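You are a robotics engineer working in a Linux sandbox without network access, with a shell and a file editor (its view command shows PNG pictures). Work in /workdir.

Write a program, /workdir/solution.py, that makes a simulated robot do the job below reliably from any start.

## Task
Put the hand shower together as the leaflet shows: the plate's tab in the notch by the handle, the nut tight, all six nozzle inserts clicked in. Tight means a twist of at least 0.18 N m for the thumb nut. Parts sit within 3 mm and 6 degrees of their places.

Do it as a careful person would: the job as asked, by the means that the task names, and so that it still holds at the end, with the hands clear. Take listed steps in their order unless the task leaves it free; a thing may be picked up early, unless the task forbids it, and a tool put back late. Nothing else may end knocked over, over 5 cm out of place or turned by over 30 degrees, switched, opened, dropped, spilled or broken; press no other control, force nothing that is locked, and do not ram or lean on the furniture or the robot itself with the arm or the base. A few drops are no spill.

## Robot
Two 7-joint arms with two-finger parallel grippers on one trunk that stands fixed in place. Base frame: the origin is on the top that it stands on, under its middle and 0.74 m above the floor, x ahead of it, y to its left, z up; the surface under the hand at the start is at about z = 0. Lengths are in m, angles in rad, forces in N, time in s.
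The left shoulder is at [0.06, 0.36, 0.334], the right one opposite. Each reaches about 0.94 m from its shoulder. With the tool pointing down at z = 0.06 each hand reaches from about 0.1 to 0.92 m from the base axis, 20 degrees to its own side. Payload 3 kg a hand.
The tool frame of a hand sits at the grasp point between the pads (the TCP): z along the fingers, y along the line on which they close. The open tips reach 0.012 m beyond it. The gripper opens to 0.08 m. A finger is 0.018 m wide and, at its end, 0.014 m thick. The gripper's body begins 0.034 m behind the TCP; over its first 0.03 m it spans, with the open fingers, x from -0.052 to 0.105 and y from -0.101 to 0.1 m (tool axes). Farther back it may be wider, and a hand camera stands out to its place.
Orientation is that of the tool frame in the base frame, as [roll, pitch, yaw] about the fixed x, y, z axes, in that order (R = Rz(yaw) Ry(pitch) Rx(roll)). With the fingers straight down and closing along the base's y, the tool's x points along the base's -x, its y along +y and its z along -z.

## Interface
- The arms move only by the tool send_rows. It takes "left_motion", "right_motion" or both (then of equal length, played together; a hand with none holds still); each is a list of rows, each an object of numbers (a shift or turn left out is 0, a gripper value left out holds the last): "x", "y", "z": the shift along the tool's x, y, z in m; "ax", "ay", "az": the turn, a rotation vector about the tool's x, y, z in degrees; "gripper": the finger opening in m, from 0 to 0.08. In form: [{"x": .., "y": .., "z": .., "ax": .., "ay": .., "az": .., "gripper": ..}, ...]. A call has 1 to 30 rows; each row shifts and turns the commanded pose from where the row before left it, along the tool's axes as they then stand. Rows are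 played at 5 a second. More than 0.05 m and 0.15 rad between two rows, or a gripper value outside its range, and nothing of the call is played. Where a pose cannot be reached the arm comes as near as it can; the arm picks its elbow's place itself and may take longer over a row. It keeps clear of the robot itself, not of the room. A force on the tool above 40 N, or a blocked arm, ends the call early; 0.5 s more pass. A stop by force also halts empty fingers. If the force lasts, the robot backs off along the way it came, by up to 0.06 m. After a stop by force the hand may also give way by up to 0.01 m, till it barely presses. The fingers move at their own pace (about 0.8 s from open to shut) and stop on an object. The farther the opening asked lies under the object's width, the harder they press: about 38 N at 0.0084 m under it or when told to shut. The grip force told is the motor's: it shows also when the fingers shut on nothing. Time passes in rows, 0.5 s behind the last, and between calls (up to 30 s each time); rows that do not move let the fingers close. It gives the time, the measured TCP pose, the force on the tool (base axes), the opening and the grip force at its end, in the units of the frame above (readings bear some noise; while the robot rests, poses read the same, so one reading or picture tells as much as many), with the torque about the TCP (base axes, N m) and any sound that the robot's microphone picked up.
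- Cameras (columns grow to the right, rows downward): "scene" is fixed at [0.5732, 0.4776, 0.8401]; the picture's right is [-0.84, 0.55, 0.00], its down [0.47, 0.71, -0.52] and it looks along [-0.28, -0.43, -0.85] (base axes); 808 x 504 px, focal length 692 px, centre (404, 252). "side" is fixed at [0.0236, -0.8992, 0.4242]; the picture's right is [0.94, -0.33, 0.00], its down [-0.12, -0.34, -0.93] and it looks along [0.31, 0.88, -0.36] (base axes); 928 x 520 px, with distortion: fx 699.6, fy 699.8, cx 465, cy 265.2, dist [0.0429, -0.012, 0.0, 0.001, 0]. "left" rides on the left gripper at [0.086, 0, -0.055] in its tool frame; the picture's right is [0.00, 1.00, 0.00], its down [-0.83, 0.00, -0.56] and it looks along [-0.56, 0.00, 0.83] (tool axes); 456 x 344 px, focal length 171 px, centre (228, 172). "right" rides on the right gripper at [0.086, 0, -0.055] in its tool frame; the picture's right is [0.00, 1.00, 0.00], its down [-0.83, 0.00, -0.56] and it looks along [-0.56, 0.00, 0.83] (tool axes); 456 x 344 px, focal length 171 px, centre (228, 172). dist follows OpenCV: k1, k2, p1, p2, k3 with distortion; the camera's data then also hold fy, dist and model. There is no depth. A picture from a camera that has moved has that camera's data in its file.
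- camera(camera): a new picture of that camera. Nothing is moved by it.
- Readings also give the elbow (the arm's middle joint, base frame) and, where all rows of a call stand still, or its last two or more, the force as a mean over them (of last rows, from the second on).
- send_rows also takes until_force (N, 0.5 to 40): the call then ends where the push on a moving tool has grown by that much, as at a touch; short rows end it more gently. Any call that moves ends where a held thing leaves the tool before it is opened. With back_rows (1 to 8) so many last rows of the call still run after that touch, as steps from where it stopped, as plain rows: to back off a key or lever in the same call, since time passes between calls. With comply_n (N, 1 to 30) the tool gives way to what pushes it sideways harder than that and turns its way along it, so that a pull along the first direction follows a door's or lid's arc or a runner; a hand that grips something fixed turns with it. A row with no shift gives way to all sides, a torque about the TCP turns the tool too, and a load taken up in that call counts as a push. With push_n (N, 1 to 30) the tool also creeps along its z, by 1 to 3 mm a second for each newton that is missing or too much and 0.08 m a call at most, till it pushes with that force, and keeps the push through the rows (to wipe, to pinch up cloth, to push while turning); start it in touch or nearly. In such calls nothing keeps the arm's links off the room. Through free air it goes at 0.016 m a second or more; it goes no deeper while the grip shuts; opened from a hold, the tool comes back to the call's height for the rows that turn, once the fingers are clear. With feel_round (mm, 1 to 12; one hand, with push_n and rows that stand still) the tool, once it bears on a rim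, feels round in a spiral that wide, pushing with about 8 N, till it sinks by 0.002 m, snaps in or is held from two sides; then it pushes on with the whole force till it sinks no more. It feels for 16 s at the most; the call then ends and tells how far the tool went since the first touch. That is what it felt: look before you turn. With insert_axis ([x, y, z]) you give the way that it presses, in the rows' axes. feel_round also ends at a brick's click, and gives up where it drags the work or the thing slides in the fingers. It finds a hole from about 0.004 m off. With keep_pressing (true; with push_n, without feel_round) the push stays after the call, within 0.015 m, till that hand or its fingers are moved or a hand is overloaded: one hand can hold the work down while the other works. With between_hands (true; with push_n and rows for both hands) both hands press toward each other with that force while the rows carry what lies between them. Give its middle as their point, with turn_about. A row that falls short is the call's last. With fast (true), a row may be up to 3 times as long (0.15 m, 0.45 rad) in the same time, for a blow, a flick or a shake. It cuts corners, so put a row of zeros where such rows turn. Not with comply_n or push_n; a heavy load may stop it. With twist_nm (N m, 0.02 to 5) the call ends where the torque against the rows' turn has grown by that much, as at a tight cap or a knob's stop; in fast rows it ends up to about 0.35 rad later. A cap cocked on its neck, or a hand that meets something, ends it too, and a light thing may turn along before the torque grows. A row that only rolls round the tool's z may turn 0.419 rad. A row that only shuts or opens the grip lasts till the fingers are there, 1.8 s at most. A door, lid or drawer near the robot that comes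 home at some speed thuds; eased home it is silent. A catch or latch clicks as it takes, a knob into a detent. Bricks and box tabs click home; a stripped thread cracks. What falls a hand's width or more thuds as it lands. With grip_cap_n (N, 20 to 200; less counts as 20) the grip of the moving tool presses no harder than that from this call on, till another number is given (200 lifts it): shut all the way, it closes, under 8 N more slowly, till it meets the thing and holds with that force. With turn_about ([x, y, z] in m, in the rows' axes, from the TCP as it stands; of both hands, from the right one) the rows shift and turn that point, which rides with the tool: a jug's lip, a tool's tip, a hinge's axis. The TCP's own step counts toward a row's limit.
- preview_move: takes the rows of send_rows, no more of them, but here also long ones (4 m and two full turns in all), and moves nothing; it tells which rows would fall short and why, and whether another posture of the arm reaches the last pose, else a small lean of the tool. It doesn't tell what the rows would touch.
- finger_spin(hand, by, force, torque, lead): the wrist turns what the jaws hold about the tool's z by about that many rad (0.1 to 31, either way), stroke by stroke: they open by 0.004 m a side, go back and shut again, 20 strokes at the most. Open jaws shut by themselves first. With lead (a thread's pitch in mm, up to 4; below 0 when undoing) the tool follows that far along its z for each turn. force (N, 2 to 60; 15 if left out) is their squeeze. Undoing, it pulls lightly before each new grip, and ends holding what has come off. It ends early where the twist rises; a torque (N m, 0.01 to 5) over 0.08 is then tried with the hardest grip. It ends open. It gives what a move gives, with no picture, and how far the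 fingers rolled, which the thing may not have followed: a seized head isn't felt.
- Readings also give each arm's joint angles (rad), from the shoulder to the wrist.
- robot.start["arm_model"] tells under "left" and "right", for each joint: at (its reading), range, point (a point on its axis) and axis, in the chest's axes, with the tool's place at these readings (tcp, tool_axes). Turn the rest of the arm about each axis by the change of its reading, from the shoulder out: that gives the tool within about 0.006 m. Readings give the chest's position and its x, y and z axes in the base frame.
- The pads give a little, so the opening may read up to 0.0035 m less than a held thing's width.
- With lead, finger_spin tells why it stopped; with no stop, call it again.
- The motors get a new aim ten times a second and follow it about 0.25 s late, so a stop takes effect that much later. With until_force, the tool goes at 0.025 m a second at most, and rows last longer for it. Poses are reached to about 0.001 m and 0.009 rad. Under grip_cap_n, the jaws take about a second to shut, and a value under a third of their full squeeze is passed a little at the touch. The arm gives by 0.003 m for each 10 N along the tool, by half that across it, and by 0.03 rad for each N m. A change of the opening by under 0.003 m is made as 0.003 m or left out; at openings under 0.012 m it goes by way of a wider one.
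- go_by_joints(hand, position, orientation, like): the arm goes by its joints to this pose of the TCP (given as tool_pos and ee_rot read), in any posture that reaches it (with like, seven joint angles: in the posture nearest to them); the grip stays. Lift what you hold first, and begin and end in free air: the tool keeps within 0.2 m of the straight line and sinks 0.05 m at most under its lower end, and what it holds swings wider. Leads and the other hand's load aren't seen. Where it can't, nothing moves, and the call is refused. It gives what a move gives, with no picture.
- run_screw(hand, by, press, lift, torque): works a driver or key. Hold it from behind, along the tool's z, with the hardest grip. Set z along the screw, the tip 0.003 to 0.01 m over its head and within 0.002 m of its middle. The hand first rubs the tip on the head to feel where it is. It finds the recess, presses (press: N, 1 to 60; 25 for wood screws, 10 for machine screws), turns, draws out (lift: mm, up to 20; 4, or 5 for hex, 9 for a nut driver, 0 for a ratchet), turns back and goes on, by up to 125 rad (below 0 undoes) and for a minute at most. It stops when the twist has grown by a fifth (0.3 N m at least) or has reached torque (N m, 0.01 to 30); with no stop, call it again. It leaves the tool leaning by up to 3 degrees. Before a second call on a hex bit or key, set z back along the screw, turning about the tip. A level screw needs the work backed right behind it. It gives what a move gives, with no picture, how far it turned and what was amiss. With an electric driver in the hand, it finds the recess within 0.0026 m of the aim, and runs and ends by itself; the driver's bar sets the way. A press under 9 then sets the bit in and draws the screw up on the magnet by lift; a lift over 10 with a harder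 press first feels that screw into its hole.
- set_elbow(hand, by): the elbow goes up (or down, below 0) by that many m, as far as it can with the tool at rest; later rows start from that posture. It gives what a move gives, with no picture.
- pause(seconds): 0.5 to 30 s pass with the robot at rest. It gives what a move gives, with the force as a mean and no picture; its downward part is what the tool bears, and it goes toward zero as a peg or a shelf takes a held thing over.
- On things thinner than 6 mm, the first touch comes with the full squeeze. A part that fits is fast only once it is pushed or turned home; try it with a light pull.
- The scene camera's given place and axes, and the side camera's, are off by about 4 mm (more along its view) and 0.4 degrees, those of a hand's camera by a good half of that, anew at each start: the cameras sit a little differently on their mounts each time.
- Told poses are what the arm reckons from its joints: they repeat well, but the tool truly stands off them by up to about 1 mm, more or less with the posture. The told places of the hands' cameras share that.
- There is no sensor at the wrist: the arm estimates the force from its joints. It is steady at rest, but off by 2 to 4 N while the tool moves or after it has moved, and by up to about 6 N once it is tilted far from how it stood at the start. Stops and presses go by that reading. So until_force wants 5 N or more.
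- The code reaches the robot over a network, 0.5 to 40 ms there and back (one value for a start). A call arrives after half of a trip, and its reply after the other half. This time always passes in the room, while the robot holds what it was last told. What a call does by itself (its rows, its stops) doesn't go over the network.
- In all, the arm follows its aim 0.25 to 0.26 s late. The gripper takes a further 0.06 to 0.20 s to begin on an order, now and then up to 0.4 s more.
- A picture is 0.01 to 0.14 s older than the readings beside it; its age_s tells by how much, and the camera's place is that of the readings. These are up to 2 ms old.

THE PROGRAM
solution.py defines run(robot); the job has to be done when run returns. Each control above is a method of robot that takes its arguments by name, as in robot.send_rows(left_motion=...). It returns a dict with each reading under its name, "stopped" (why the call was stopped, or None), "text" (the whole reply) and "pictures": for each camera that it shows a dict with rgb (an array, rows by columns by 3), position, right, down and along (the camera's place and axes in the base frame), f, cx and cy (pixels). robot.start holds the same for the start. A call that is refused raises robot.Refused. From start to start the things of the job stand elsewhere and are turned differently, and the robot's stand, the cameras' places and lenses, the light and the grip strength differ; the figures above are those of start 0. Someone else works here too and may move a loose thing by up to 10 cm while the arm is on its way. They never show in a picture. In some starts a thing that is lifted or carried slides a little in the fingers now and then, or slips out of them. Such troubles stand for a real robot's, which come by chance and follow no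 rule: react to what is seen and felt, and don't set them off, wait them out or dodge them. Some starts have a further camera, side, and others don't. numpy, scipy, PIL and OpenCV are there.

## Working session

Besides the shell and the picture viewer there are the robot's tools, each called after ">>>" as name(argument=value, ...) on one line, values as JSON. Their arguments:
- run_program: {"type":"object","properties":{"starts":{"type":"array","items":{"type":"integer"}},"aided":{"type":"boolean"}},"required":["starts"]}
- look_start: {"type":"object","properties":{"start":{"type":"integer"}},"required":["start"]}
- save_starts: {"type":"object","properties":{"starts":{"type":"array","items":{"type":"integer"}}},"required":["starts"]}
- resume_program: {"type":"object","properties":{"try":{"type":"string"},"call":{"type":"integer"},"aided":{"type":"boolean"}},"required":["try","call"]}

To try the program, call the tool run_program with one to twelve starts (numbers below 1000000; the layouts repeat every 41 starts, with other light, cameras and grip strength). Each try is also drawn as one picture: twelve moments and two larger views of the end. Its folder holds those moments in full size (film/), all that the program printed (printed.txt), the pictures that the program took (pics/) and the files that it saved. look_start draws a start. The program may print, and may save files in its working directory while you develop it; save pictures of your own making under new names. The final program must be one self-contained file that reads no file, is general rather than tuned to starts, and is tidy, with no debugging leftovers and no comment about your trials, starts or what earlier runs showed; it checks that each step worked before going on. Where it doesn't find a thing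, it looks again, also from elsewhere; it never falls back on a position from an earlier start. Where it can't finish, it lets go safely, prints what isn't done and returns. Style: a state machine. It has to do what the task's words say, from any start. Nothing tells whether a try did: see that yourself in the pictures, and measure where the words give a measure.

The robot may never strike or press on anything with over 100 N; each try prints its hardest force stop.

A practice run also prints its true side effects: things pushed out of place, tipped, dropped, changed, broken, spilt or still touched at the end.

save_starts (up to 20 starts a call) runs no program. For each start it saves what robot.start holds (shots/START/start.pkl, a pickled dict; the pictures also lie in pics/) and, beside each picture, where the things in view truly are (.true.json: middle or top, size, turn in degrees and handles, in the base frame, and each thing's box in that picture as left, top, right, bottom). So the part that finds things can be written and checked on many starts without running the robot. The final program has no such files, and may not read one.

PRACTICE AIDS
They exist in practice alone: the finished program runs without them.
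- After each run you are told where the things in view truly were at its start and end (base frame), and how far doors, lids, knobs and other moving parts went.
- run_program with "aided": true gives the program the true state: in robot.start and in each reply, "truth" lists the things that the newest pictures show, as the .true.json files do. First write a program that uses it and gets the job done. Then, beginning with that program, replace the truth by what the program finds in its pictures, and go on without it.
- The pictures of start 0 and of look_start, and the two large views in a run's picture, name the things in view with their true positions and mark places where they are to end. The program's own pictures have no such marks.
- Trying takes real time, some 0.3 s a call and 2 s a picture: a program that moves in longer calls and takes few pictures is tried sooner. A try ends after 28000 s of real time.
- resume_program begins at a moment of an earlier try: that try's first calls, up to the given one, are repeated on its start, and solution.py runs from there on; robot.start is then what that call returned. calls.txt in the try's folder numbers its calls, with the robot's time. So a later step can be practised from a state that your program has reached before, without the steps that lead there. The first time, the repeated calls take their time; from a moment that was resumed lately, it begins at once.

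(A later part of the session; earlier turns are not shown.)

>>> run_program(starts=[25,26,27,28,29,30,31,32,33,34,35,36], aided=true)

```text
start 25: the program ran to its end; ended at 603 s after 478 calls; force stops 0; side effects: none; picture: runs/033_start25/film.png
truly, at the start (base frame, m): shower body middle [0.245, -0.287, 0.028], turned -99.0 degrees; flow disc middle [0.209, -0.099, 0.005], turned -100.0 degrees; rotor middle [0.311, 0.051, 0.006], turned -66.0 degrees; face plate middle [0.346, -0.062, 0.01], turned -81.0 degrees; spray ring middle [0.221, 0.038, 0.004], turned -60.0 degrees; nozzle insert middle [0.349, -0.425, 0.015], turned -90.0 degrees; nozzle insert middle [0.349, -0.48, 0.015], turned -90.0 degrees; nozzle insert middle [0.349, -0.535, 0.015], turned -90.0 degrees; nozzle insert middle [0.401, -0.425, 0.015], turned -90.0 degrees; nozzle insert middle [0.401, -0.48, 0.015], turned -90.0 degrees; nozzle insert middle [0.401, -0.535, 0.015], turned -90.0 degrees; thumb nut middle [0.108, -0.515, 0.006], turned -62.0 degrees; leaflet middle [0.559, -0.243, 0.133], turned -95.0 degrees
truly, at the end (base frame, m): shower body middle [0.29, 0.037, 0.028], turned -99.0 degrees; flow disc middle [0.301, 0.109, 0.017], turned -130.0 degrees; rotor middle [0.301, 0.109, 0.027], turned -94.0 degrees; face plate middle [0.3, 0.106, 0.04], turned -100.0 degrees; spray ring middle [0.301, 0.11, 0.044], turned -108.0 degrees; nozzle insert middle [0.325, 0.138, 0.041], turned 171.0 degrees; nozzle insert middle [0.314, 0.074, 0.041], turned 123.0 degrees; nozzle insert middle [0.264, 0.116, 0.041], turned 69.0 degrees; nozzle insert middle [0.288, 0.145, 0.041], turned -10.0 degrees; nozzle insert middle [0.338, 0.103, 0.041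], turned 24.0 degrees; nozzle insert middle [0.277, 0.08, 0.041], turned -54.0 degrees; thumb nut middle [0.301, 0.109, 0.055], turned -70.0 degrees
The hand shower is put together.

start 26: the program ran to its end; ended at 636 s after 514 calls; force stops 0; side effects: none; picture: runs/033_start26/film.png
truly, at the start (base frame, m): shower body middle [0.223, -0.307, 0.028], turned -88.0 degrees; flow disc middle [0.177, -0.118, 0.005], turned -105.0 degrees; rotor middle [0.185, 0.05, 0.006], turned -53.0 degrees; face plate middle [0.393, -0.088, 0.01], turned -34.0 degrees; spray ring middle [0.215, 0.118, 0.004], turned -115.0 degrees; nozzle insert middle [0.349, -0.425, 0.015], turned -90.0 degrees; nozzle insert middle [0.349, -0.48, 0.015], turned -90.0 degrees; nozzle insert middle [0.349, -0.535, 0.015], turned -90.0 degrees; nozzle insert middle [0.401, -0.425, 0.015], turned -90.0 degrees; nozzle insert middle [0.401, -0.48, 0.015], turned -90.0 degrees; nozzle insert middle [0.401, -0.535, 0.015], turned -90.0 degrees; thumb nut middle [0.125, -0.463, 0.006], turned -75.0 degrees; leaflet middle [0.613, -0.099, 0.133], turned -89.0 degrees
truly, at the end (base frame, m): shower body middle [0.29, 0.039, 0.028], turned -99.0 degrees; face plate middle [0.301, 0.108, 0.04], turned -99.0 degrees; spray ring middle [0.301, 0.112, 0.044], turned 121.0 degrees; nozzle insert middle [0.339, 0.105, 0.041], turned -98.0 degrees; nozzle insert middle [0.277, 0.082, 0.041], turned -70.0 degrees; nozzle insert middle [0.288, 0.147, 0.041], turned 36.0 degrees; nozzle insert middle [0.325, 0.141, 0.041], turned -83.0 degrees; nozzle insert middle [0.315, 0.076, 0.041], turned -10.0 degrees; nozzle insert middle [0.264, 0.118, 0.04], turned 66.0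 degrees; thumb nut middle [0.301, 0.111, 0.055], turned 144.0 degrees
pick: no grip on the thumb nut: the fingers are 0.000 apart
pick: the thumb nut is no longer there
The hand shower is put together.

start 27: the program ran to its end; ended at 614 s after 497 calls; force stops 0; side effects: none; picture: runs/033_start27/film.png
truly, at the start (base frame, m): shower body middle [0.208, -0.148, 0.028], turned -66.0 degrees; flow disc middle [0.25, 0.041, 0.005], turned -85.0 degrees; rotor middle [0.234, 0.231, 0.006], turned -74.0 degrees; face plate middle [0.339, 0.154, 0.01], turned -85.0 degrees; spray ring middle [0.266, 0.309, 0.004], turned -93.0 degrees; nozzle insert middle [0.349, -0.225, 0.015], turned -90.0 degrees; nozzle insert middle [0.349, -0.28, 0.015], turned -90.0 degrees; nozzle insert middle [0.349, -0.335, 0.015], turned -90.0 degrees; nozzle insert middle [0.401, -0.225, 0.015], turned -90.0 degrees; nozzle insert middle [0.401, -0.28, 0.015], turned -90.0 degrees; nozzle insert middle [0.401, -0.335, 0.015], turned -90.0 degrees; thumb nut middle [0.255, -0.341, 0.006], turned -76.0 degrees; leaflet middle [0.58, 0.049, 0.133], turned -85.0 degrees
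truly, at the end (base frame, m): shower body middle [0.273, 0.05, 0.028], turned -118.0 degrees; flow disc middle [0.307, 0.114, 0.017], turned -153.0 degrees; rotor middle [0.307, 0.114, 0.027], turned 36.0 degrees; face plate middle [0.306, 0.111, 0.04], turned -118.0 degrees; spray ring middle [0.307, 0.115, 0.044], turned -65.0 degrees; nozzle insert middle [0.34, 0.134, 0.041], turned -133.0 degrees; nozzle insert middle [0.308, 0.076, 0.041], turned -179.0 degrees; nozzle insert middle [0.274, 0.132, 0.041], turned -132.0 degrees; nozzle insert middle [0.306, 0.152, 0.041], turned -29.0 degrees; nozzle insert middle [0.341, 0.096, 0.041], turned -15.0 degrees; nozzle insert middle [0.275, 0.094, 0.041], turned -59.0 degrees; thumb nut middle [0.307, 0.114, 0.055], turned 154.0 degrees
pick: the spray ring is not in sight
pick: the spray ring is not in sight
The hand shower is put together.

start 28: the program ran to its end; ended at 594 s after 475 calls; force stops 0; side effects: none; picture: runs/033_start28/film.png
truly, at the start (base frame, m): shower body middle [0.246, -0.316, 0.028], turned -95.0 degrees; flow disc middle [0.138, -0.076, 0.005], turned -115.0 degrees; rotor middle [0.249, -0.118, 0.006], turned -128.0 degrees; face plate middle [0.349, -0.032, 0.01], turned -100.0 degrees; spray ring middle [0.168, 0.09, 0.004], turned -117.0 degrees; nozzle insert middle [0.349, -0.425, 0.015], turned -90.0 degrees; nozzle insert middle [0.349, -0.48, 0.015], turned -90.0 degrees; nozzle insert middle [0.349, -0.535, 0.015], turned -90.0 degrees; nozzle insert middle [0.401, -0.425, 0.015], turned -90.0 degrees; nozzle insert middle [0.401, -0.48, 0.015], turned -90.0 degrees; nozzle insert middle [0.401, -0.535, 0.015], turned -90.0 degrees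; thumb nut middle [0.115, -0.481, 0.006], turned -87.0 degrees; leaflet middle [0.564, -0.233, 0.133], turned -84.0 degrees
truly, at the end (base frame, m): shower body middle [0.302, 0.038, 0.028], turned -92.0 degrees; rotor middle [0.305, 0.111, 0.027], turned -84.0 degrees; face plate middle [0.305, 0.107, 0.04], turned -92.0 degrees; spray ring middle [0.305, 0.111, 0.044], turned 142.0 degrees; nozzle insert middle [0.325, 0.143, 0.041], turned 149.0 degrees; nozzle insert middle [0.323, 0.077, 0.041], turned 132.0 degrees; nozzle insert middle [0.267, 0.112, 0.041], turned 74.0 degrees; nozzle insert middle [0.287, 0.144, 0.041], turned 14.0 degrees; nozzle insert middle [0.343, 0.11, 0.041], turned 73.0 degrees; nozzle insert middle [0.285, 0.079, 0.041], turned -46.0 degrees; thumb nut middle [0.305, 0.111, 0.055], turned 156.0 degrees
The hand shower is put together.

start 29: the program ran to its end; ended at 604 s after 475 calls; force stops 0; side effects: none; picture: runs/033_start29/film.png
truly, at the start (base frame, m): shower body middle [0.307, -0.302, 0.028], turned -91.0 degrees; flow disc middle [0.325, -0.112, 0.005], turned -71.0 degrees; rotor middle [0.161, 0.087, 0.006], turned -103.0 degrees; face plate middle [0.395, 0.033, 0.01], turned -70.0 degrees; spray ring middle [0.232, 0.05, 0.004], turned -51.0 degrees; nozzle insert middle [0.399, -0.375, 0.015], turned -90.0 degrees; nozzle insert middle [0.399, -0.43, 0.015], turned -90.0 degrees; nozzle insert middle [0.399, -0.485, 0.015], turned -90.0 degrees; nozzle insert middle [0.451, -0.375, 0.015], turned -90.0 degrees; nozzle insert middle [0.451, -0.43, 0.015], turned -90.0 degrees; nozzle insert middle [0.451, -0.485, 0.015], turned -90.0 degrees; thumb nut middle [0.18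, -0.413, 0.006], turned -123.0 degrees; leaflet middle [0.62, -0.094, 0.133], turned -80.0 degrees
truly, at the end (base frame, m): shower body middle [0.305, 0.046, 0.028], turned -91.0 degrees; flow disc middle [0.305, 0.119, 0.017], turned -71.0 degrees; rotor middle [0.305, 0.119, 0.027], turned 62.0 degrees; face plate middle [0.305, 0.116, 0.04], turned -90.0 degrees; spray ring middle [0.304, 0.12, 0.044], turned -112.0 degrees; nozzle insert middle [0.324, 0.153, 0.041], turned -29.0 degrees; nozzle insert middle [0.343, 0.12, 0.041], turned -76.0 degrees; nozzle insert middle [0.324, 0.087, 0.041], turned 0.0 degrees; nozzle insert middle [0.267, 0.12, 0.041], turned 57.0 degrees; nozzle insert middle [0.286, 0.087, 0.041], turned -88.0 degrees; nozzle insert middle [0.286, 0.153, 0.041], turned 31.0 degrees; thumb nut middle [0.305, 0.119, 0.055], turned -134.0 degrees
lift_out: the fingers do not get round the thumb nut
The hand shower is put together.

start 30: the program ran to its end; ended at 252 s after 190 calls; force stops 0; side effects: none; picture: runs/033_start30/film.png
truly, at the start (base frame, m): shower body middle [0.197, -0.095, 0.028], turned -84.0 degrees; flow disc middle [0.209, 0.144, 0.005], turned -97.0 degrees; rotor middle [0.077, 0.098, 0.006], turned -117.0 degrees; face plate middle [0.364, 0.154, 0.01], turned -31.0 degrees; spray ring middle [0.207, 0.264, 0.004], turned -117.0 degrees; nozzle insert middle [0.349, -0.225, 0.015], turned -90.0 degrees; nozzle insert middle [0.349, -0.28, 0.015], turned -90.0 degrees; nozzle insert middle [0.349, -0.335, 0.015], turned -90.0 degrees; nozzle insert middle [0.401, -0.225, 0.015], turned -90.0 degrees; nozzle insert middle [0.401, -0.28, 0.015], turned -90.0 degrees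; nozzle insert middle [0.401, -0.335, 0.015], turned -90.0 degrees; thumb nut middle [0.257, -0.306, 0.006], turned -70.0 degrees; leaflet middle [0.595, -0.089, 0.133], turned -90.0 degrees
truly, at the end (base frame, m): shower body middle [0.171, -0.17, 0.028], turned -88.0 degrees; flow disc middle [0.169, -0.098, 0.017], turned -24.0 degrees; rotor middle [0.169, -0.097, 0.027], turned -59.0 degrees; face plate middle [0.168, -0.102, 0.04], turned -88.0 degrees; spray ring middle [0.207, 0.264, 0.004], turned -117.0 degrees; nozzle insert middle [0.349, -0.225, 0.015], turned -90.0 degrees; nozzle insert middle [0.349, -0.28, 0.015], turned -90.0 degrees; nozzle insert middle [0.349, -0.335, 0.015], turned -90.0 degrees; nozzle insert middle [0.401, -0.225, 0.015], turned -90.0 degrees; nozzle insert middle [0.401, -0.28, 0.015], turned -90.0 degrees; nozzle insert middle [0.401, -0.335, 0.015], turned -90.0 degrees; thumb nut middle [0.257, -0.306, 0.006], turned -70.0 degrees
calibrate_left: the face plate is no longer there
calibrate_left: the face plate is no longer there
calibrate_left: the face plate is no longer there
calibrate_left: the face plate is no longer there
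calibrate_left: the face plate is no longer there
put_on_stud: the shower head has moved
lift_out: the spray ring is out of reach
lift_out: the spray ring is out of reach
lift_out: the spray ring is out of reach
lift_out: the spray ring is out of reach
lift_out: the spray ring is out of reach
lift_out: the spray ring is out of reach
lift_out: the spray ring is out of reach
lift_out: the spray ring is out of reach
lift_out: the spray ring is out of reach
lift_out: the spray ring is out of reach
lift_out: the spray ring is out of reach
lift_out: the spray ring is out of reach
lift_out: the spray ring is out of reach
lift_out: the spray ring is out of reach
lift_out: the spray ring is out of reach
lift_out: the spray ring is out of reach
Not done: spray ring, thumb nut, nozzle insert, nozzle insert, nozzle insert, nozzle insert, nozzle insert, nozzle insert

start 31: the program ran to its end; ended at 625 s after 486 calls; force stops 1, the hardest at 40 N; side effects: none; picture: runs/033_start31/film.png
truly, at the start (base frame, m): shower body middle [0.207, -0.247, 0.028], turned -90.0 degrees; flow disc middle [0.148, -0.025, 0.005], turned -104.0 degrees; rotor middle [0.232, 0.023, 0.006], turned -83.0 degrees; face plate middle [0.334, -0.001, 0.01], turned -82.0 degrees; spray ring middle [0.333, 0.142, 0.004], turned -118.0 degrees; nozzle insert middle [0.349, -0.375, 0.015], turned -90.0 degrees; nozzle insert middle [0.349, -0.43, 0.015], turned -90.0 degrees; nozzle insert middle [0.349, -0.485, 0.015], turned -90.0 degrees; nozzle insert middle [0.401, -0.375, 0.015], turned -90.0 degrees; nozzle insert middle [0.401, -0.43, 0.015], turned -90.0 degrees; nozzle insert middle [0.401, -0.485, 0.015], turned -90.0 degrees; thumb nut middle [0.13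, -0.454, 0.006], turned -122.0 degrees; leaflet middle [0.568, -0.159, 0.133], turned -90.0 degrees
truly, at the end (base frame, m): shower body middle [0.208, -0.25, 0.028], turned -90.0 degrees; flow disc middle [0.208, -0.176, 0.017], turned -134.0 degrees; rotor middle [0.208, -0.177, 0.027], turned -128.0 degrees; face plate middle [0.463, 0.207, 0.01], turned -52.0 degrees; spray ring middle [0.333, 0.142, 0.004], turned -118.0 degrees; nozzle insert middle [0.349, -0.375, 0.015], turned -90.0 degrees; nozzle insert middle [0.349, -0.43, 0.015], turned -90.0 degrees; nozzle insert middle [0.349, -0.485, 0.015], turned -90.0 degrees; nozzle insert middle [0.401, -0.375, 0.015], turned -90.0 degrees; nozzle insert middle [0.401, -0.43, 0.015], turned -90.0 degrees; nozzle insert middle [0.401, -0.485, 0.015], turned -90.0 degrees; thumb nut middle [0.13, -0.454, 0.006], turned -122.0 degrees
the face plate left the fingers
the face plate is not in its place
the face plate lay tilted by 1 degrees
the face plate lay tilted by 2 degrees
the face plate lay tilted by 1 degrees
the face plate lay tilted by 0 degrees
the face plate lay tilted by 1 degrees
the face plate lay tilted by 0 degrees
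the face plate lay tilted by 0 degrees
the face plate lay tilted by 2 degrees
the face plate lay tilted by 1 degrees
the face plate lay tilted by 2 degrees
the face plate lay tilted by 1 degrees
fetch_stray: the fingers do not get round the face plate
the face plate lay tilted by 0 degrees
the face plate lay tilted by 1 degrees
the face plate left the fingers
the face plate lay tilted by 0 degrees
Not done: face plate, spray ring, thumb nut, nozzle insert, nozzle insert, nozzle insert, nozzle insert, nozzle insert, nozzle insert

start 32: the program ran to its end; ended at 597 s after 464 calls; force stops 0; side effects: none; picture: runs/033_start32/film.png
truly, at the start (base frame, m): shower body middle [0.215, -0.296, 0.028], turned -86.0 degrees; flow disc middle [0.184, -0.052, 0.005], turned -103.0 degrees; rotor middle [0.094, -0.029, 0.006], turned -91.0 degrees; face plate middle [0.354, -0.061, 0.01], turned -47.0 degrees; spray ring middle [0.157, 0.137, 0.004], turned -70.0 degrees; nozzle insert middle [0.349, -0.425, 0.015], turned -90.0 degrees; nozzle insert middle [0.349, -0.48, 0.015], turned -90.0 degrees; nozzle insert middle [0.349, -0.535, 0.015], turned -90.0 degrees; nozzle insert middle [0.401, -0.425, 0.015], turned -90.0 degrees; nozzle insert middle [0.401, -0.48, 0.015], turned -90.0 degrees; nozzle insert middle [0.401, -0.535, 0.015], turned -90.0 degrees; thumb nut middle [0.137, -0.482, 0.006], turned -87.0 degrees; leaflet middle [0.581, -0.12, 0.133], turned -86.0 degrees
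truly, at the end (base frame, m): shower body middle [0.277, 0.04, 0.028], turned -104.0 degrees; flow disc middle [0.295, 0.11, 0.017], turned -166.0 degrees; face plate middle [0.294, 0.107, 0.04], turned -103.0 degrees; spray ring middle [0.295, 0.111, 0.044], turned -172.0 degrees; nozzle insert middle [0.321, 0.138, 0.041], turned 136.0 degrees; nozzle insert middle [0.306, 0.074, 0.041], turned 119.0 degrees; nozzle insert middle [0.258, 0.119, 0.041], turned 61.0 degrees; nozzle insert middle [0.284, 0.147, 0.041], turned 86.0 degrees; nozzle insert middle [0.332, 0.102, 0.041], turned 65.0 degrees; nozzle insert middle [0.269, 0.083, 0.041], turned -58.0 degrees; thumb nut middle [0.295, 0.111, 0.055], turned -108.0 degrees
The hand shower is put together.

start 33: the program ran to its end; ended at 945 s after 647 calls; force stops 0; side effects: none; picture: runs/033_start33/film.png
truly, at the start (base frame, m): shower body middle [0.229, -0.266, 0.028], turned -91.0 degrees; flow disc middle [0.186, -0.044, 0.005], turned -70.0 degrees; rotor middle [0.274, -0.042, 0.006], turned -75.0 degrees; face plate middle [0.378, -0.048, 0.01], turned -81.0 degrees; spray ring middle [0.221, 0.075, 0.004], turned -54.0 degrees; nozzle insert middle [0.349, -0.425, 0.015], turned -90.0 degrees; nozzle insert middle [0.349, -0.48, 0.015], turned -90.0 degrees; nozzle insert middle [0.349, -0.535, 0.015], turned -90.0 degrees; nozzle insert middle [0.401, -0.425, 0.015], turned -90.0 degrees; nozzle insert middle [0.401, -0.48, 0.015], turned -90.0 degrees; nozzle insert middle [0.401, -0.535, 0.015], turned -90.0 degrees; thumb nut middle [0.227, -0.524, 0.006], turned -107.0 degrees; leaflet middle [0.592, -0.263, 0.133], turned -86.0 degrees
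truly, at the end (base frame, m): shower body middle [0.283, 0.04, 0.028], turned -104.0 degrees; flow disc middle [0.302, 0.111, 0.017], turned -110.0 degrees; rotor middle [0.302, 0.111, 0.027], turned -133.0 degrees; face plate middle [0.301, 0.108, 0.04], turned -104.0 degrees; spray ring middle [0.302, 0.112, 0.044], turned -116.0 degrees; nozzle insert middle [0.291, 0.148, 0.041], turned -168.0 degrees; nozzle insert middle [0.338, 0.102, 0.041], turned 42.0 degrees; nozzle insert middle [0.349, -0.535, 0.015], turned -90.0 degrees; nozzle insert middle [0.45, -0.345, 0.009], turned -93.0 degrees; nozzle insert middle [0.328, 0.139, 0.041], turned -74.0 degrees; nozzle insert middle [0.312, 0.075, 0.041], turned 2.0 degrees; thumb nut middle [0.301, 0.111, 0.055], turned 115.0 degrees
the flow disc left the fingers
the flow disc is not in its place
put_in_hole: the nozzle insert left the fingers
the nozzle insert is not in its place
fetch_stray: there is no room for the fingers by the nozzle insert
fetch_stray: there is no room for the fingers by the nozzle insert
fetch_stray: there is no room for the fingers by the nozzle insert
fetch_stray: there is no room for the fingers by the nozzle insert
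fetch_stray: there is no room for the fingers by the nozzle insert
fetch_stray: there is no room for the fingers by the nozzle insert
fetch_stray: there is no room for the fingers by the nozzle insert
fetch_stray: there is no room for the fingers by the nozzle insert
fetch_stray: there is no room for the fingers by the nozzle insert
fetch_stray: there is no room for the fingers by the nozzle insert
fetch_stray: there is no room for the fingers by the nozzle insert
fetch_stray: there is no room for the fingers by the nozzle insert
fetch_stray: there is no room for the fingers by the nozzle insert
fetch_stray: there is no room for the fingers by the nozzle insert
Not done: nozzle insert, nozzle insert

start 34: the program ran to its end; ended at 634 s after 487 calls; force stops 0; side effects: none; picture: runs/033_start34/film.png
truly, at the start (base frame, m): shower body middle [0.225, -0.304, 0.028], turned -78.0 degrees; flow disc middle [0.166, -0.107, 0.005], turned -88.0 degrees; rotor middle [0.094, 0.079, 0.006], turned -105.0 degrees; face plate middle [0.355, -0.053, 0.01], turned -60.0 degrees; spray ring middle [0.347, 0.068, 0.004], turned -84.0 degrees; nozzle insert middle [0.349, -0.375, 0.015], turned -90.0 degrees; nozzle insert middle [0.349, -0.43, 0.015], turned -90.0 degrees; nozzle insert middle [0.349, -0.485, 0.015], turned -90.0 degrees; nozzle insert middle [0.401, -0.375, 0.015], turned -90.0 degrees; nozzle insert middle [0.401, -0.43, 0.015], turned -90.0 degrees; nozzle insert middle [0.401, -0.485, 0.015], turned -90.0 degrees; thumb nut middle [0.265, -0.533, 0.006], turned -64.0 degrees; leaflet middle [0.558, -0.065, 0.133], turned -88.0 degrees
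truly, at the end (base frame, m): shower body middle [0.281, 0.039, 0.028], turned -106.0 degrees; rotor middle [0.301, 0.11, 0.027], turned 91.0 degrees; face plate middle [0.3, 0.106, 0.04], turned -106.0 degrees; spray ring middle [0.302, 0.11, 0.044], turned -161.0 degrees; nozzle insert middle [0.292, 0.147, 0.041], turned 119.0 degrees; nozzle insert middle [0.265, 0.12, 0.041], turned -106.0 degrees; nozzle insert middle [0.31, 0.073, 0.041], turned 119.0 degrees; nozzle insert middle [0.329, 0.136, 0.041], turned -91.0 degrees; nozzle insert middle [0.338, 0.099, 0.041], turned 44.0 degrees; nozzle insert middle [0.274, 0.083, 0.041], turned -75.0 degrees; thumb nut middle [0.301, 0.109, 0.055], turned -106.0 degrees
The hand shower is put together.

start 35: the program ran to its end; ended at 1158 s after 859 calls; force stops 0; side effects: none; picture: runs/033_start35/film.png
truly, at the start (base frame, m): shower body middle [0.24, -0.282, 0.028], turned -80.0 degrees; flow disc middle [0.09, -0.178, 0.005], turned -110.0 degrees; rotor middle [0.181, -0.019, 0.006], turned -53.0 degrees; face plate middle [0.352, -0.028, 0.01], turned -92.0 degrees; spray ring middle [0.223, 0.154, 0.004], turned -53.0 degrees; nozzle insert middle [0.349, -0.425, 0.015], turned -90.0 degrees; nozzle insert middle [0.349, -0.48, 0.015], turned -90.0 degrees; nozzle insert middle [0.349, -0.535, 0.015], turned -90.0 degrees; nozzle insert middle [0.401, -0.425, 0.015], turned -90.0 degrees; nozzle insert middle [0.401, -0.48, 0.015], turned -90.0 degrees; nozzle insert middle [0.401, -0.535, 0.015], turned -90.0 degrees; thumb nut middle [0.153, -0.499, 0.006], turned -57.0 degrees; leaflet middle [0.565, -0.233, 0.133], turned -86.0 degrees
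truly, at the end (base frame, m): shower body middle [0.291, 0.036, 0.028], turned -103.0 degrees; flow disc middle [0.307, 0.108, 0.017], turned 92.0 degrees; rotor middle [0.307, 0.108, 0.027], turned -120.0 degrees; face plate middle [0.307, 0.104, 0.04], turned -104.0 degrees; spray ring middle [0.308, 0.108, 0.044], turned -178.0 degrees; nozzle insert middle [0.334, 0.135, 0.041], turned 138.0 degrees; nozzle insert middle [0.318, 0.071, 0.041], turned 119.0 degrees; nozzle insert middle [0.373, 0.21, 0.01], turned 83.0 degrees; nozzle insert middle [0.297, 0.144, 0.041], turned 17.0 degrees; nozzle insert middle [0.344, 0.098, 0.041], turned 63.0 degrees; nozzle insert middle [0.401, -0.535, 0.015], turned -90.0 degrees; thumb nut middle [0.307, 0.108, 0.055], turned 169.0 degrees
put_in_hole: the nozzle insert left the fingers
the nozzle insert is not in its place
fetch_stray: the fingers do not get round the nozzle insert
fetch_stray: the fingers do not get round the nozzle insert
fetch_stray: the fingers do not get round the nozzle insert
the nozzle insert lay tilted by 164 degrees
the nozzle insert lay tilted by 156 degrees
the nozzle insert lay tilted by 166 degrees
the nozzle insert lay tilted by 169 degrees
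the nozzle insert lay tilted by 166 degrees
the nozzle insert lay tilted by 164 degrees
the nozzle insert lay tilted by 167 degrees
the nozzle insert lay tilted by 176 degrees
the nozzle insert lay tilted by 173 degrees
the nozzle insert lay tilted by 171 degrees
the nozzle insert lay tilted by 171 degrees
Not done: nozzle insert, nozzle insert

start 36: the program ran to its end; ended at 601 s after 465 calls; force stops 1, the hardest at 40 N; side effects: none; picture: runs/033_start36/film.png
truly, at the start (base frame, m): shower body middle [0.221, -0.272, 0.028], turned -76.0 degrees; flow disc middle [0.138, -0.067, 0.005], turned -72.0 degrees; rotor middle [0.278, 0.02, 0.006], turned -106.0 degrees; face plate middle [0.381, -0.014, 0.01], turned -93.0 degrees; spray ring middle [0.278, 0.089, 0.004], turned -105.0 degrees; nozzle insert middle [0.349, -0.425, 0.015], turned -90.0 degrees; nozzle insert middle [0.349, -0.48, 0.015], turned -90.0 degrees; nozzle insert middle [0.349, -0.535, 0.015], turned -90.0 degrees; nozzle insert middle [0.401, -0.425, 0.015], turned -90.0 degrees; nozzle insert middle [0.401, -0.48, 0.015], turned -90.0 degrees; nozzle insert middle [0.401, -0.535, 0.015], turned -90.0 degrees; thumb nut middle [0.134, -0.469, 0.006], turned -114.0 degrees; leaflet middle [0.61, -0.149, 0.133], turned -87.0 degrees
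truly, at the end (base frame, m): shower body middle [0.223, -0.274, 0.028], turned -75.0 degrees; flow disc middle [0.204, -0.203, 0.017], turned -160.0 degrees; rotor middle [0.204, -0.204, 0.027], turned -151.0 degrees; face plate middle [0.382, 0.195, 0.009], turned 67.0 degrees; spray ring middle [0.278, 0.089, 0.004], turned -105.0 degrees; nozzle insert middle [0.349, -0.425, 0.015], turned -90.0 degrees; nozzle insert middle [0.349, -0.48, 0.015], turned -90.0 degrees; nozzle insert middle [0.349, -0.535, 0.015], turned -90.0 degrees; nozzle insert middle [0.401, -0.425, 0.015], turned -90.0 degrees; nozzle insert middle [0.401, -0.48, 0.015], turned -90.0 degrees; nozzle insert middle [0.401, -0.535, 0.015], turned -90.0 degrees; thumb nut middle [0.134, -0.469, 0.006], turned -114.0 degrees
put_on_stud: the face plate left the fingers
the face plate is not in its place
the face plate lay tilted by 0 degrees
the face plate lay tilted by 1 degrees
the face plate lay tilted by 2 degrees
the face plate lay tilted by 1 degrees
the face plate lay tilted by 1 degrees
the face plate lay tilted by 0 degrees
the face plate left the fingers
the face plate lay tilted by 0 degrees
the face plate lay tilted by 0 degrees
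the face plate lay tilted by 2 degrees
fetch_stray: the fingers do not get round the face plate
the face plate lay tilted by 0 degrees
the face plate lay tilted by 1 degrees
the face plate lay tilted by 1 degrees
the face plate lay tilted by 1 degrees
Not done: face plate, spray ring, thumb nut, nozzle insert, nozzle insert, nozzle insert, nozzle insert, nozzle insert, nozzle insert
```

```bash
cd /workdir; for r in 31 36; do echo "=== $r"; grep -nE "^>>|LIE|==|note|SLID|in hand" runs/033_start$r/x_dev.txt | sed -n '/face plate t=/,$p' | cut -c1-250 | head -n 48; done
```

```text
=== 31
41:== pick face plate t=72.7 cpu=6 turns=0.00
43:      note left send_rows {'until_force': 10} 78.4 [0.3334 0.0024 0.0232] [1.9, -0.5, -0.5] w 0.0477 []
44:      note left send_rows {} 82.2 [0.3327 0.0026 0.0903] [1.4, -0.2, 0.7] w 0.0 ['stopped in row 3 (left hand): the held thing left the tool; the commanded pose is now the measured one']
45:>> the face plate left the fingers
46:== put_on_stud face plate t=82.2 cpu=6 turns=0.00
47:== check face plate t=82.2 cpu=6 turns=0.00
50:>> the face plate is not in its place
51:== fetch_stray face plate t=84.1 cpu=6 turns=0.00
59:   LIE 20+4 white reach 0.03 score 1.00 at [332   4  -1] tilt 1 yaw -95 | true off [ 1 -3 11] tilt 0 from head 218
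60:   LIE grasp heading -15 lean 1 off [  0.   0. -22.] radial 56
61:      note left send_rows {'until_force': 10} 114.1 [0.3321 0.0041 0.0223] [0.7, -0.7, 2.7] w 0.036 []
62:>> the face plate lay tilted by 1 degrees
63:== set_down_stray face plate t=118.0 cpu=9 turns=0.00
64:      note left send_rows {'until_force': 6} 122.6 [0.4604 0.2096 0.0258] [1.5, -0.1, 1.4] w 0.0279 ["stopped in row 6 (left hand): the force on the tool changed by as much as was asked; the commanded pose now lies on the row's line, as far along 
65:== fetch_stray face plate t=124.7 cpu=9 turns=0.00
70:   LIE 24+4 white reach 0.03 score 1.00 at [460 210  18] tilt 2 yaw -163 | true off [ 4  1 -8] tilt 0 from head 465
71:   LIE grasp heading -135 lean -2 off [-0. -0. -4.] radial 57
72:      note left send_rows {'until_force': 10} 140.8 [0.4599 0.2101 0.0225] [1.7, -0.9, 0.3] w 0.0378 []
73:>> the face plate lay tilted by 2 degrees
74:== set_down_stray face plate t=144.8 cpu=11 turns=0.00
75:      note left send_rows {'until_force': 6} 149.1 [0.46   0.209  0.0225] [0.9, -0.7, -0.1] w 0.0282 ["stopped in row 7 (left hand): the force on the tool changed by as much as was asked; the commanded pose now lies on the row's line, as far along
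76:== fetch_stray face plate t=151.3 cpu=12 turns=0.00
81:   LIE 28+4 white reach 0.03 score 1.00 at [460 210  19] tilt 1 yaw 104 | true off [ 4  2 -9] tilt 0 from head 466
82:   LIE grasp heading 165 lean -1 off [-0.  0. -4.] radial 57
83:      note left send_rows {'until_force': 10} 183.7 [0.46   0.2098 0.0236] [1.4, 0.1, -0.8] w 0.0351 []
84:>> the face plate lay tilted by 1 degrees
85:== set_down_stray face plate t=187.7 cpu=14 turns=0.00
86:      note left send_rows {'until_force': 6} 191.9 [0.4612 0.2103 0.0235] [1.3, 0.7, 0.2] w 0.0282 ["stopped in row 7 (left hand): the force on the tool changed by as much as was asked; the commanded pose now lies on the row's line, as far along a
87:== fetch_stray face plate t=194.0 cpu=14 turns=0.00
92:   LIE 32+4 white reach 0.03 score 1.00 at [461 210  18] tilt 0 yaw 84 | true off [ 2  3 -8] tilt 0 from head 466
93:   LIE grasp heading -150 lean -0 off [-0.  0. -4.] radial 57
94:      note left send_rows {'until_force': 10} 220.7 [0.461  0.2091 0.0229] [0.9, -0.5, 0.8] w 0.0351 []
95:>> the face plate lay tilted by 0 degrees
96:== set_down_stray face plate t=224.5 cpu=16 turns=0.00
97:      note left send_rows {'until_force': 6} 229.2 [0.4599 0.2104 0.0225] [1.4, -0.4, -1.1] w 0.0282 ["stopped in row 7 (left hand): the force on the tool changed by as much as was asked; the commanded pose now lies on the row's line, as far along
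98:== fetch_stray face plate t=231.3 cpu=17 turns=0.00
103:   LIE 36+4 white reach 0.03 score 1.00 at [460 211  -1] tilt 1 yaw -4 | true off [ 0  4 11] tilt 0 from head 466
104:   LIE grasp heading -135 lean 1 off [  0.   0. -22.] radial 57
105:      note left send_rows {'until_force': 10} 259.7 [0.4603 0.2109 0.0223] [1.9, -0.6, 0.0] w 0.0351 []
106:>> the face plate lay tilted by 1 degrees
107:== set_down_stray face plate t=263.9 cpu=19 turns=0.00
108:      note left send_rows {'until_force': 6} 268.3 [0.4606 0.2102 0.0224] [1.0, -0.3, -1.5] w 0.0282 ["stopped in row 7 (left hand): the force on the tool changed by as much as was asked; the commanded pose now lies on the row's line, as far alon
109:== fetch_stray face plate t=270.4 cpu=20 turns=0.00
114:   LIE 40+4 white reach 0.03 score 1.00 at [461 209  19] tilt 0 yaw -11 | true off [  1   5 -10] tilt 0 from head 466
115:   LIE grasp heading 180 lean 0 off [ 0.  0. -4.] radial 57
116:      note left send_rows {'until_force': 10} 298.0 [0.4608 0.2094 0.0233] [1.9, -1.0, 1.1] w 0.0351 []
117:>> the face plate lay tilted by 0 degrees
118:== set_down_stray face plate t=302.0 cpu=22 turns=0.00
=== 36
42:== pick face plate t=96.2 cpu=5 turns=0.00
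44:      note left send_rows {'until_force': 10} 104.8 [ 0.381  -0.0106  0.0241] [-0.2, 0.4, 0.8] w 0.0476 []
45:== put_on_stud face plate t=109.4 cpu=5 turns=0.00
46:      note left go_by_joints {} 111.3 [ 0.2485 -0.11    0.1427] [-0.8, 1.3, 0.4] w 0.0 ['heard: thud', 'stopped (left hand): the held thing left the tool; the commanded pose is now the measured one']
47:>> put_on_stud: the face plate left the fingers
48:== put_on_stud face plate t=112.4 cpu=5 turns=0.00
49:== check face plate t=112.4 cpu=5 turns=0.00
52:>> the face plate is not in its place
53:== fetch_stray face plate t=113.8 cpu=5 turns=0.00
62:   LIE 21+4 white reach 0.03 score 0.98 at [ 257 -100   -1] tilt 0 yaw -94 | true off [ 2 -4 11] tilt 0 from head 115
63:   LIE grasp heading -60 lean 0 off [  0.   0. -23.] radial 62
64:      note left send_rows {'until_force': 10} 150.5 [ 0.2573 -0.1     0.0226] [1.1, 0.7, 3.9] w 0.0361 []
65:>> the face plate lay tilted by 0 degrees
66:== set_down_stray face plate t=154.5 cpu=9 turns=0.00
67:      note left send_rows {'until_force': 6} 158.8 [0.3803 0.1889 0.0248] [-0.3, 0.6, 0.3] w 0.0281 ["stopped in row 6 (left hand): the force on the tool changed by as much as was asked; the commanded pose now lies on the row's line, as far along 
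68:== fetch_stray face plate t=160.9 cpu=9 turns=0.00
73:   LIE 25+4 white reach 0.03 score 1.00 at [380 188  -2] tilt 1 yaw -21 | true off [ 3 -2 12] tilt 0 from head 430
74:   LIE grasp heading -165 lean -1 off [ -0.  -0. -22.] radial 66
75:      note left send_rows {'until_force': 10} 182.6 [0.3802 0.1879 0.0224] [-2.2, 1.4, 8.0] w 0.0353 []
76:>> the face plate lay tilted by 1 degrees
77:== set_down_stray face plate t=186.6 cpu=12 turns=0.00
78:      note left send_rows {'until_force': 6} 190.3 [0.3797 0.1897 0.0223] [-0.2, 0.7, 1.5] w 0.0284 ["stopped in row 7 (left hand): the force on the tool changed by as much as was asked; the commanded pose now lies on the row's line, as far along 
79:== fetch_stray face plate t=192.3 cpu=12 turns=0.00
84:   LIE 29+4 white reach 0.03 score 1.00 at [379 189  -2] tilt 2 yaw -20 | true off [ 3 -2 12] tilt 0 from head 430
85:   LIE grasp heading 180 lean -2 off [ -1.  -0. -22.] radial 66
86:      note left send_rows {'until_force': 10} 216.9 [0.3787 0.1894 0.0225] [0.2, 0.2, 1.6] w 0.0354 ["stopped in row 8 (left hand): the force on the tool changed by as much as was asked; the commanded pose now lies on the row's line, as far along 
87:>> the face plate lay tilted by 2 degrees
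88:== set_down_stray face plate t=220.9 cpu=14 turns=0.00
89:      note left send_rows {'until_force': 6} 225.0 [0.3802 0.1893 0.0224] [0.5, 0.7, 1.4] w 0.0283 ["stopped in row 7 (left hand): the force on the tool changed by as much as was asked; the commanded pose now lies on the row's line, as far along a
90:== fetch_stray face plate t=227.0 cpu=14 turns=0.00
95:   LIE 33+4 white reach 0.03 score 1.00 at [382 192  18] tilt 1 yaw -101 | true off [ 2 -3 -9] tilt 0 from head 433
96:   LIE grasp heading 45 lean -1 off [-0. -0. -4.] radial 66
97:      note left send_rows {'until_force': 10} 257.1 [0.3811 0.1912 0.0229] [0.0, -0.5, 1.5] w 0.0353 []
98:>> the face plate lay tilted by 1 degrees
99:== set_down_stray face plate t=260.8 cpu=17 turns=0.00
100:      note left send_rows {'until_force': 6} 265.3 [0.3802 0.1902 0.0227] [0.0, 0.5, 0.0] w 0.0284 ["stopped in row 7 (left hand): the force on the tool changed by as much as was asked; the commanded pose now lies on the row's line, as far along 
101:== fetch_stray face plate t=267.4 cpu=17 turns=0.00
106:   LIE 37+4 white reach 0.03 score 1.00 at [379 192  -1] tilt 1 yaw -113 | true off [ 4 -2 11] tilt 0 from head 433
107:   LIE grasp heading 0 lean -1 off [ -0.   0. -22.] radial 66
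108:      note left send_rows {'until_force': 10} 293.1 [0.3798 0.1916 0.0225] [-0.9, 0.6, 3.7] w 0.0353 []
109:>> the face plate lay tilted by 1 degrees
110:== set_down_stray face plate t=297.1 cpu=20 turns=0.00
111:      note left send_rows {'until_force': 6} 300.7 [0.3801 0.1899 0.025 ] [-0.4, 1.0, 2.8] w 0.0281 ["stopped in row 6 (left hand): the force on the tool changed by as much as was asked; the commanded pose now lies on the row's line, as far along
112:== fetch_stray face plate t=302.7 cpu=20 turns=0.00
117:   LIE 41+4 white reach 0.03 score 1.00 at [381 190  -2] tilt 0 yaw -71 | true off [ 3 -2 12] tilt 0 from head 432
118:   LIE grasp heading 180 lean 0 off [  0.   0. -23.] radial 66
119:      note left send_rows {'until_force': 10} 323.3 [0.3808 0.1899 0.0223] [0.6, 1.3, 1.5] w 0.038 []
120:>> the face plate lay tilted by 0 degrees
```

```bash
cd /workdir; for r in 33 35; do echo "=== $r"; grep -nE "^>>|LIE|==|note|SLID|in hand" runs/033_start$r/x_dev.txt | sed -n '/insert left the fingers/,$p' | cut -c1-190 | grep -v "^[0-9]*:== set_down" | head -n 45;  grep -B8 -m1 "insert left the fingers" runs/033_start$r/x_dev.txt | cut -c1-250; done
```

```text
=== 33
222:>> put_in_hole: the nozzle insert left the fingers
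223:== put_in_hole nozzle insert t=573.2 cpu=20 turns=5.65
224:== check nozzle insert t=573.2 cpu=20 turns=5.65
227:>> the nozzle insert is not in its place
228:== fetch_stray nozzle insert t=575.5 cpu=21 turns=5.65
237:   LIE 78+4 spot reach 0.03 score 0.68 at [ 353 -531   13] tilt 29 yaw -132 | true off [-4 -4  2] tilt 0 from head 648
238:   LIE 78+4 thing reach 0.03 score 0.89 at [ 351 -535   15] tilt 165 yaw 13 | true off [-2  0  0] tilt 0 from head 648
239:>> fetch_stray: there is no room for the fingers by the nozzle insert
240:== fetch_stray nozzle insert t=603.3 cpu=33 turns=5.65
245:   LIE 82+4 spot reach 0.03 score 0.71 at [ 391 -534   13] tilt 93 yaw 176 | true off [-42  -1   2] tilt 0 from head 648
246:   LIE 82+4 thing reach 0.03 score 0.88 at [ 349 -533   16] tilt 162 yaw 64 | true off [ 0 -2 -1] tilt 0 from head 648
247:>> fetch_stray: there is no room for the fingers by the nozzle insert
248:== fetch_stray nozzle insert t=630.6 cpu=43 turns=5.65
253:   LIE 86+4 spot reach 0.03 score 0.71 at [ 392 -475   14] tilt 84 yaw 52 | true off [-43 -60   1] tilt 0 from head 648
254:   LIE 86+4 thing reach 0.03 score 0.91 at [ 351 -535   15] tilt 165 yaw 6 | true off [-2  0  0] tilt 0 from head 648
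255:>> fetch_stray: there is no room for the fingers by the nozzle insert
256:== fetch_stray nozzle insert t=657.4 cpu=51 turns=5.65
261:   LIE 90+4 spot reach 0.03 score 0.69 at [ 381 -562    9] tilt 90 yaw 151 | true off [-32  27   6] tilt 0 from head 648
262:   LIE 90+4 thing reach 0.03 score 0.91 at [ 350 -533   15] tilt 157 yaw 78 | true off [-1 -2  0] tilt 0 from head 648
263:>> fetch_stray: there is no room for the fingers by the nozzle insert
264:== fetch_stray nozzle insert t=681.7 cpu=59 turns=5.65
269:   LIE 94+4 spot reach 0.03 score 0.68 at [ 353 -531   13] tilt 33 yaw -130 | true off [-4 -4  2] tilt 0 from head 648
270:   LIE 94+4 thing reach 0.03 score 0.90 at [ 351 -536   15] tilt 160 yaw -21 | true off [-2  1  0] tilt 0 from head 648
271:>> fetch_stray: there is no room for the fingers by the nozzle insert
272:== fetch_stray nozzle insert t=706.6 cpu=68 turns=5.65
277:   LIE 98+4 spot reach 0.03 score 0.68 at [ 389 -535   11] tilt 98 yaw -178 | true off [-40   0   4] tilt 0 from head 648
278:   LIE 98+4 thing reach 0.03 score 0.89 at [ 350 -535   15] tilt 162 yaw 28 | true off [-1  0  0] tilt 0 from head 648
279:>> fetch_stray: there is no room for the fingers by the nozzle insert
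280:== fetch_stray nozzle insert t=732.0 cpu=78 turns=5.65
285:   LIE 102+4 spot reach 0.03 score 0.72 at [ 391 -534   11] tilt 106 yaw 176 | true off [-42  -1   4] tilt 0 from head 648
286:   LIE 102+4 thing reach 0.03 score 0.90 at [ 350 -534   15] tilt 162 yaw 21 | true off [-1 -1  0] tilt 0 from head 648
287:>> fetch_stray: there is no room for the fingers by the nozzle insert
288:== fetch_stray nozzle insert t=757.1 cpu=86 turns=5.65
293:   LIE 106+4 spot reach 0.03 score 0.71 at [ 351 -535   12] tilt 8 yaw 175 | true off [-2  0  3] tilt 0 from head 648
294:   LIE 106+4 thing reach 0.03 score 0.90 at [ 350 -534   16] tilt 163 yaw 43 | true off [-1 -1 -1] tilt 0 from head 648
295:>> fetch_stray: there is no room for the fingers by the nozzle insert
296:== fetch_stray nozzle insert t=780.7 cpu=95 turns=5.65
301:   LIE 110+4 spot reach 0.03 score 0.73 at [ 351 -531   16] tilt 29 yaw -110 | true off [-2 -4 -1] tilt 0 from head 648
302:   LIE 110+4 thing reach 0.03 score 0.90 at [ 351 -535   16] tilt 164 yaw -24 | true off [-2  0 -1] tilt 0 from head 648
303:>> fetch_stray: there is no room for the fingers by the nozzle insert
304:== fetch_stray nozzle insert t=807.5 cpu=104 turns=5.65
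309:   LIE 114+4 spot reach 0.03 score 0.72 at [ 352 -534   14] tilt 15 yaw -151 | true off [-3 -1  1] tilt 0 from head 648
310:   LIE 114+4 thing reach 0.03 score 0.90 at [ 349 -533   15] tilt 164 yaw 52 | true off [ 0 -2  0] tilt 0 from head 648
311:>> fetch_stray: there is no room for the fingers by the nozzle insert
312:== fetch_stray nozzle insert t=830.3 cpu=113 turns=5.65
      look 71 ['find_head', '<lambda>'] t=558.8
      CHECK nozzle insert [1.]
>> nozzle insert fitted
== pick nozzle insert t=558.8 cpu=20 turns=5.65
      look 72 ['take', 'pick'] t=563.1
      note right send_rows {'until_force': 10} 566.2 [ 0.4014 -0.4253  0.0268] [0.3, 0.5, 0.1] w 0.0386 []
== put_in_hole nozzle insert t=570.2 cpu=20 turns=5.65
      note right go_by_joints {} 571.7 [ 0.4751 -0.2297  0.1138] [-0.6, 19.1, 2.9] w 0.0 ['stopped (right hand): the held thing left the tool; the commanded pose is now the measured one']
>> put_in_hole: the nozzle insert left the fingers
=== 35
207:>> put_in_hole: the nozzle insert left the fingers
208:== put_in_hole nozzle insert t=540.8 cpu=18 turns=5.75
209:== check nozzle insert t=540.8 cpu=18 turns=5.75
212:>> the nozzle insert is not in its place
213:== fetch_stray nozzle insert t=543.9 cpu=18 turns=5.75
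222:   LIE 72+4 spot reach 0.03 score 0.82 at [ 434 -431   14] tilt 84 yaw 51 | true off [  9 -15  -5] tilt 0 from head 570
223:   LIE 72+4 thing reach 0.03 score 0.93 at [ 445 -447   11] tilt 169 yaw 4 | true off [-2  1 -2] tilt 0 from head 570
224:   LIE grasp heading -120 lean 0 off [ 0.  0. -7.] radial -76
225:      note right send_rows {'until_force': 10} 586.2 [ 0.4447 -0.4477  0.0264] [1.0, -0.1, 3.1] w 0.026 ["stopped in row 8 (right hand): the force on the tool changed by as much as was a
226:>> fetch_stray: the fingers do not get round the nozzle insert
227:== fetch_stray nozzle insert t=587.5 cpu=28 turns=5.75
232:   LIE 76+4 spot reach 0.03 score 0.80 at [ 432 -438   15] tilt 92 yaw 73 | true off [11 -8 -6] tilt 0 from head 570
233:   LIE 76+4 thing reach 0.03 score 0.94 at [ 445 -448   10] tilt 167 yaw -2 | true off [-2  2 -1] tilt 0 from head 570
234:   LIE grasp heading -135 lean 0 off [ 0.  0. -7.] radial -76
235:      note right send_rows {'until_force': 10} 618.6 [ 0.4451 -0.4472  0.0267] [1.2, -0.7, 2.7] w 0.026 ["stopped in row 8 (right hand): the force on the tool changed by as much as was a
236:>> fetch_stray: the fingers do not get round the nozzle insert
237:== fetch_stray nozzle insert t=619.8 cpu=36 turns=5.75
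242:   LIE 80+4 spot reach 0.03 score 0.81 at [ 433 -465   12] tilt 92 yaw -59 | true off [10 19 -3] tilt 0 from head 570
243:   LIE 80+4 thing reach 0.03 score 0.92 at [ 444 -447   11] tilt 169 yaw 18 | true off [-1  1 -2] tilt 0 from head 570
244:   LIE grasp heading -120 lean 0 off [ 0.  0. -7.] radial -76
245:      note right send_rows {'until_force': 10} 651.5 [ 0.4441 -0.4467  0.0265] [2.4, 0.2, 4.2] w 0.026 ["stopped in row 8 (right hand): the force on the tool changed by as much as was as
246:>> fetch_stray: the fingers do not get round the nozzle insert
247:== fetch_stray nozzle insert t=652.8 cpu=43 turns=5.75
252:   LIE 84+4 spot reach 0.03 score 0.80 at [ 432 -460   16] tilt 77 yaw -66 | true off [11 14 -7] tilt 0 from head 570
253:   LIE 84+4 thing reach 0.03 score 0.94 at [ 445 -447   10] tilt 164 yaw -2 | true off [-2  1 -1] tilt 0 from head 570
254:   LIE grasp heading 178 lean 0 off [ 0.  0. -7.] radial -76
256:      note right send_rows {'until_force': 10} 687.8 [ 0.4453 -0.4475  0.0174] [0.1, 0.0, 4.4] w 0.026 []
259:>> the nozzle insert lay tilted by 164 degrees
261:      note right send_rows {'until_force': 6} 702.7 [0.3804 0.2095 0.0169] [0.5, 2.3, 3.2] w 0.0175 ["stopped in row 7 (right hand): the force on the tool changed by as much as was asked
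262:== fetch_stray nozzle insert t=704.8 cpu=51 turns=5.75
267:   LIE 88+4 spot reach 0.03 score 0.81 at [359 155   9] tilt 69 yaw 127 | true off [-26 -20  32] tilt 0 from head 37
268:   LIE 88+4 thing reach 0.03 score 0.93 at [380 210  10] tilt 156 yaw 171 | true off [ 1  0 -1] tilt 0 from head 126
269:   LIE grasp heading 171 lean -25 off [ -3.   0. -11.] radial 55
270:      note right send_rows {'until_force': 10} 734.4 [0.3781 0.2103 0.0234] [-0.3, -1.8, 8.8] w 0.0274 []
271:>> the nozzle insert lay tilted by 156 degrees
273:      note right send_rows {'until_force': 6} 745.7 [0.3838 0.2094 0.0171] [-0.2, 0.3, 0.6] w 0.017 []
274:== fetch_stray nozzle insert t=748.4 cpu=58 turns=5.75
279:   LIE 92+4 spot reach 0.03 score 0.80 at [344 167  13] tilt 9 yaw 57 | true off [-10 -32  28] tilt 0 from head 38
280:   LIE 92+4 thing reach 0.03 score 0.87 at [375 208   7] tilt 166 yaw -176 | true off [-2  0  3] tilt 90 from head 120
281:   LIE grasp heading 15 lean -25 off [-2. -0. -9.] radial 56
282:      note right send_rows {'until_force': 10} 780.9 [0.3763 0.2078 0.0161] [-0.7, 0.1, 2.4] w 0.0271 []
283:>> the nozzle insert lay tilted by 166 degrees
285:      note right send_rows {'until_force': 6} 791.9 [0.3787 0.2122 0.0162] [0.5, 0.3, 5.5] w 0.0184 []
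286:== fetch_stray nozzle insert t=795.6 cpu=65 turns=5.75
291:   LIE 96+4 spot reach 0.03 score 0.76 at [337 167   9] tilt 67 yaw 10 | true off [ -3 -32  32] tilt 0 from head 38
      look 65 ['find_head', '<lambda>'] t=525.1
      CHECK nozzle insert [1.]
>> nozzle insert fitted
== pick nozzle insert t=525.1 cpu=18 turns=5.75
      look 66 ['take', 'pick'] t=530.3
      note right send_rows {'until_force': 10} 534.8 [ 0.3497 -0.5358  0.0266] [1.2, 0.9, 2.6] w 0.0384 []
== put_in_hole nozzle insert t=538.5 cpu=18 turns=5.75
      note right go_by_joints {} 539.9 [ 0.4638 -0.3992  0.1319] [0.1, -1.4, 2.1] w 0.0 ['stopped (right hand): the held thing left the tool; the commanded pose is now the measured one']
>> put_in_hole: the nozzle insert left the fingers
```

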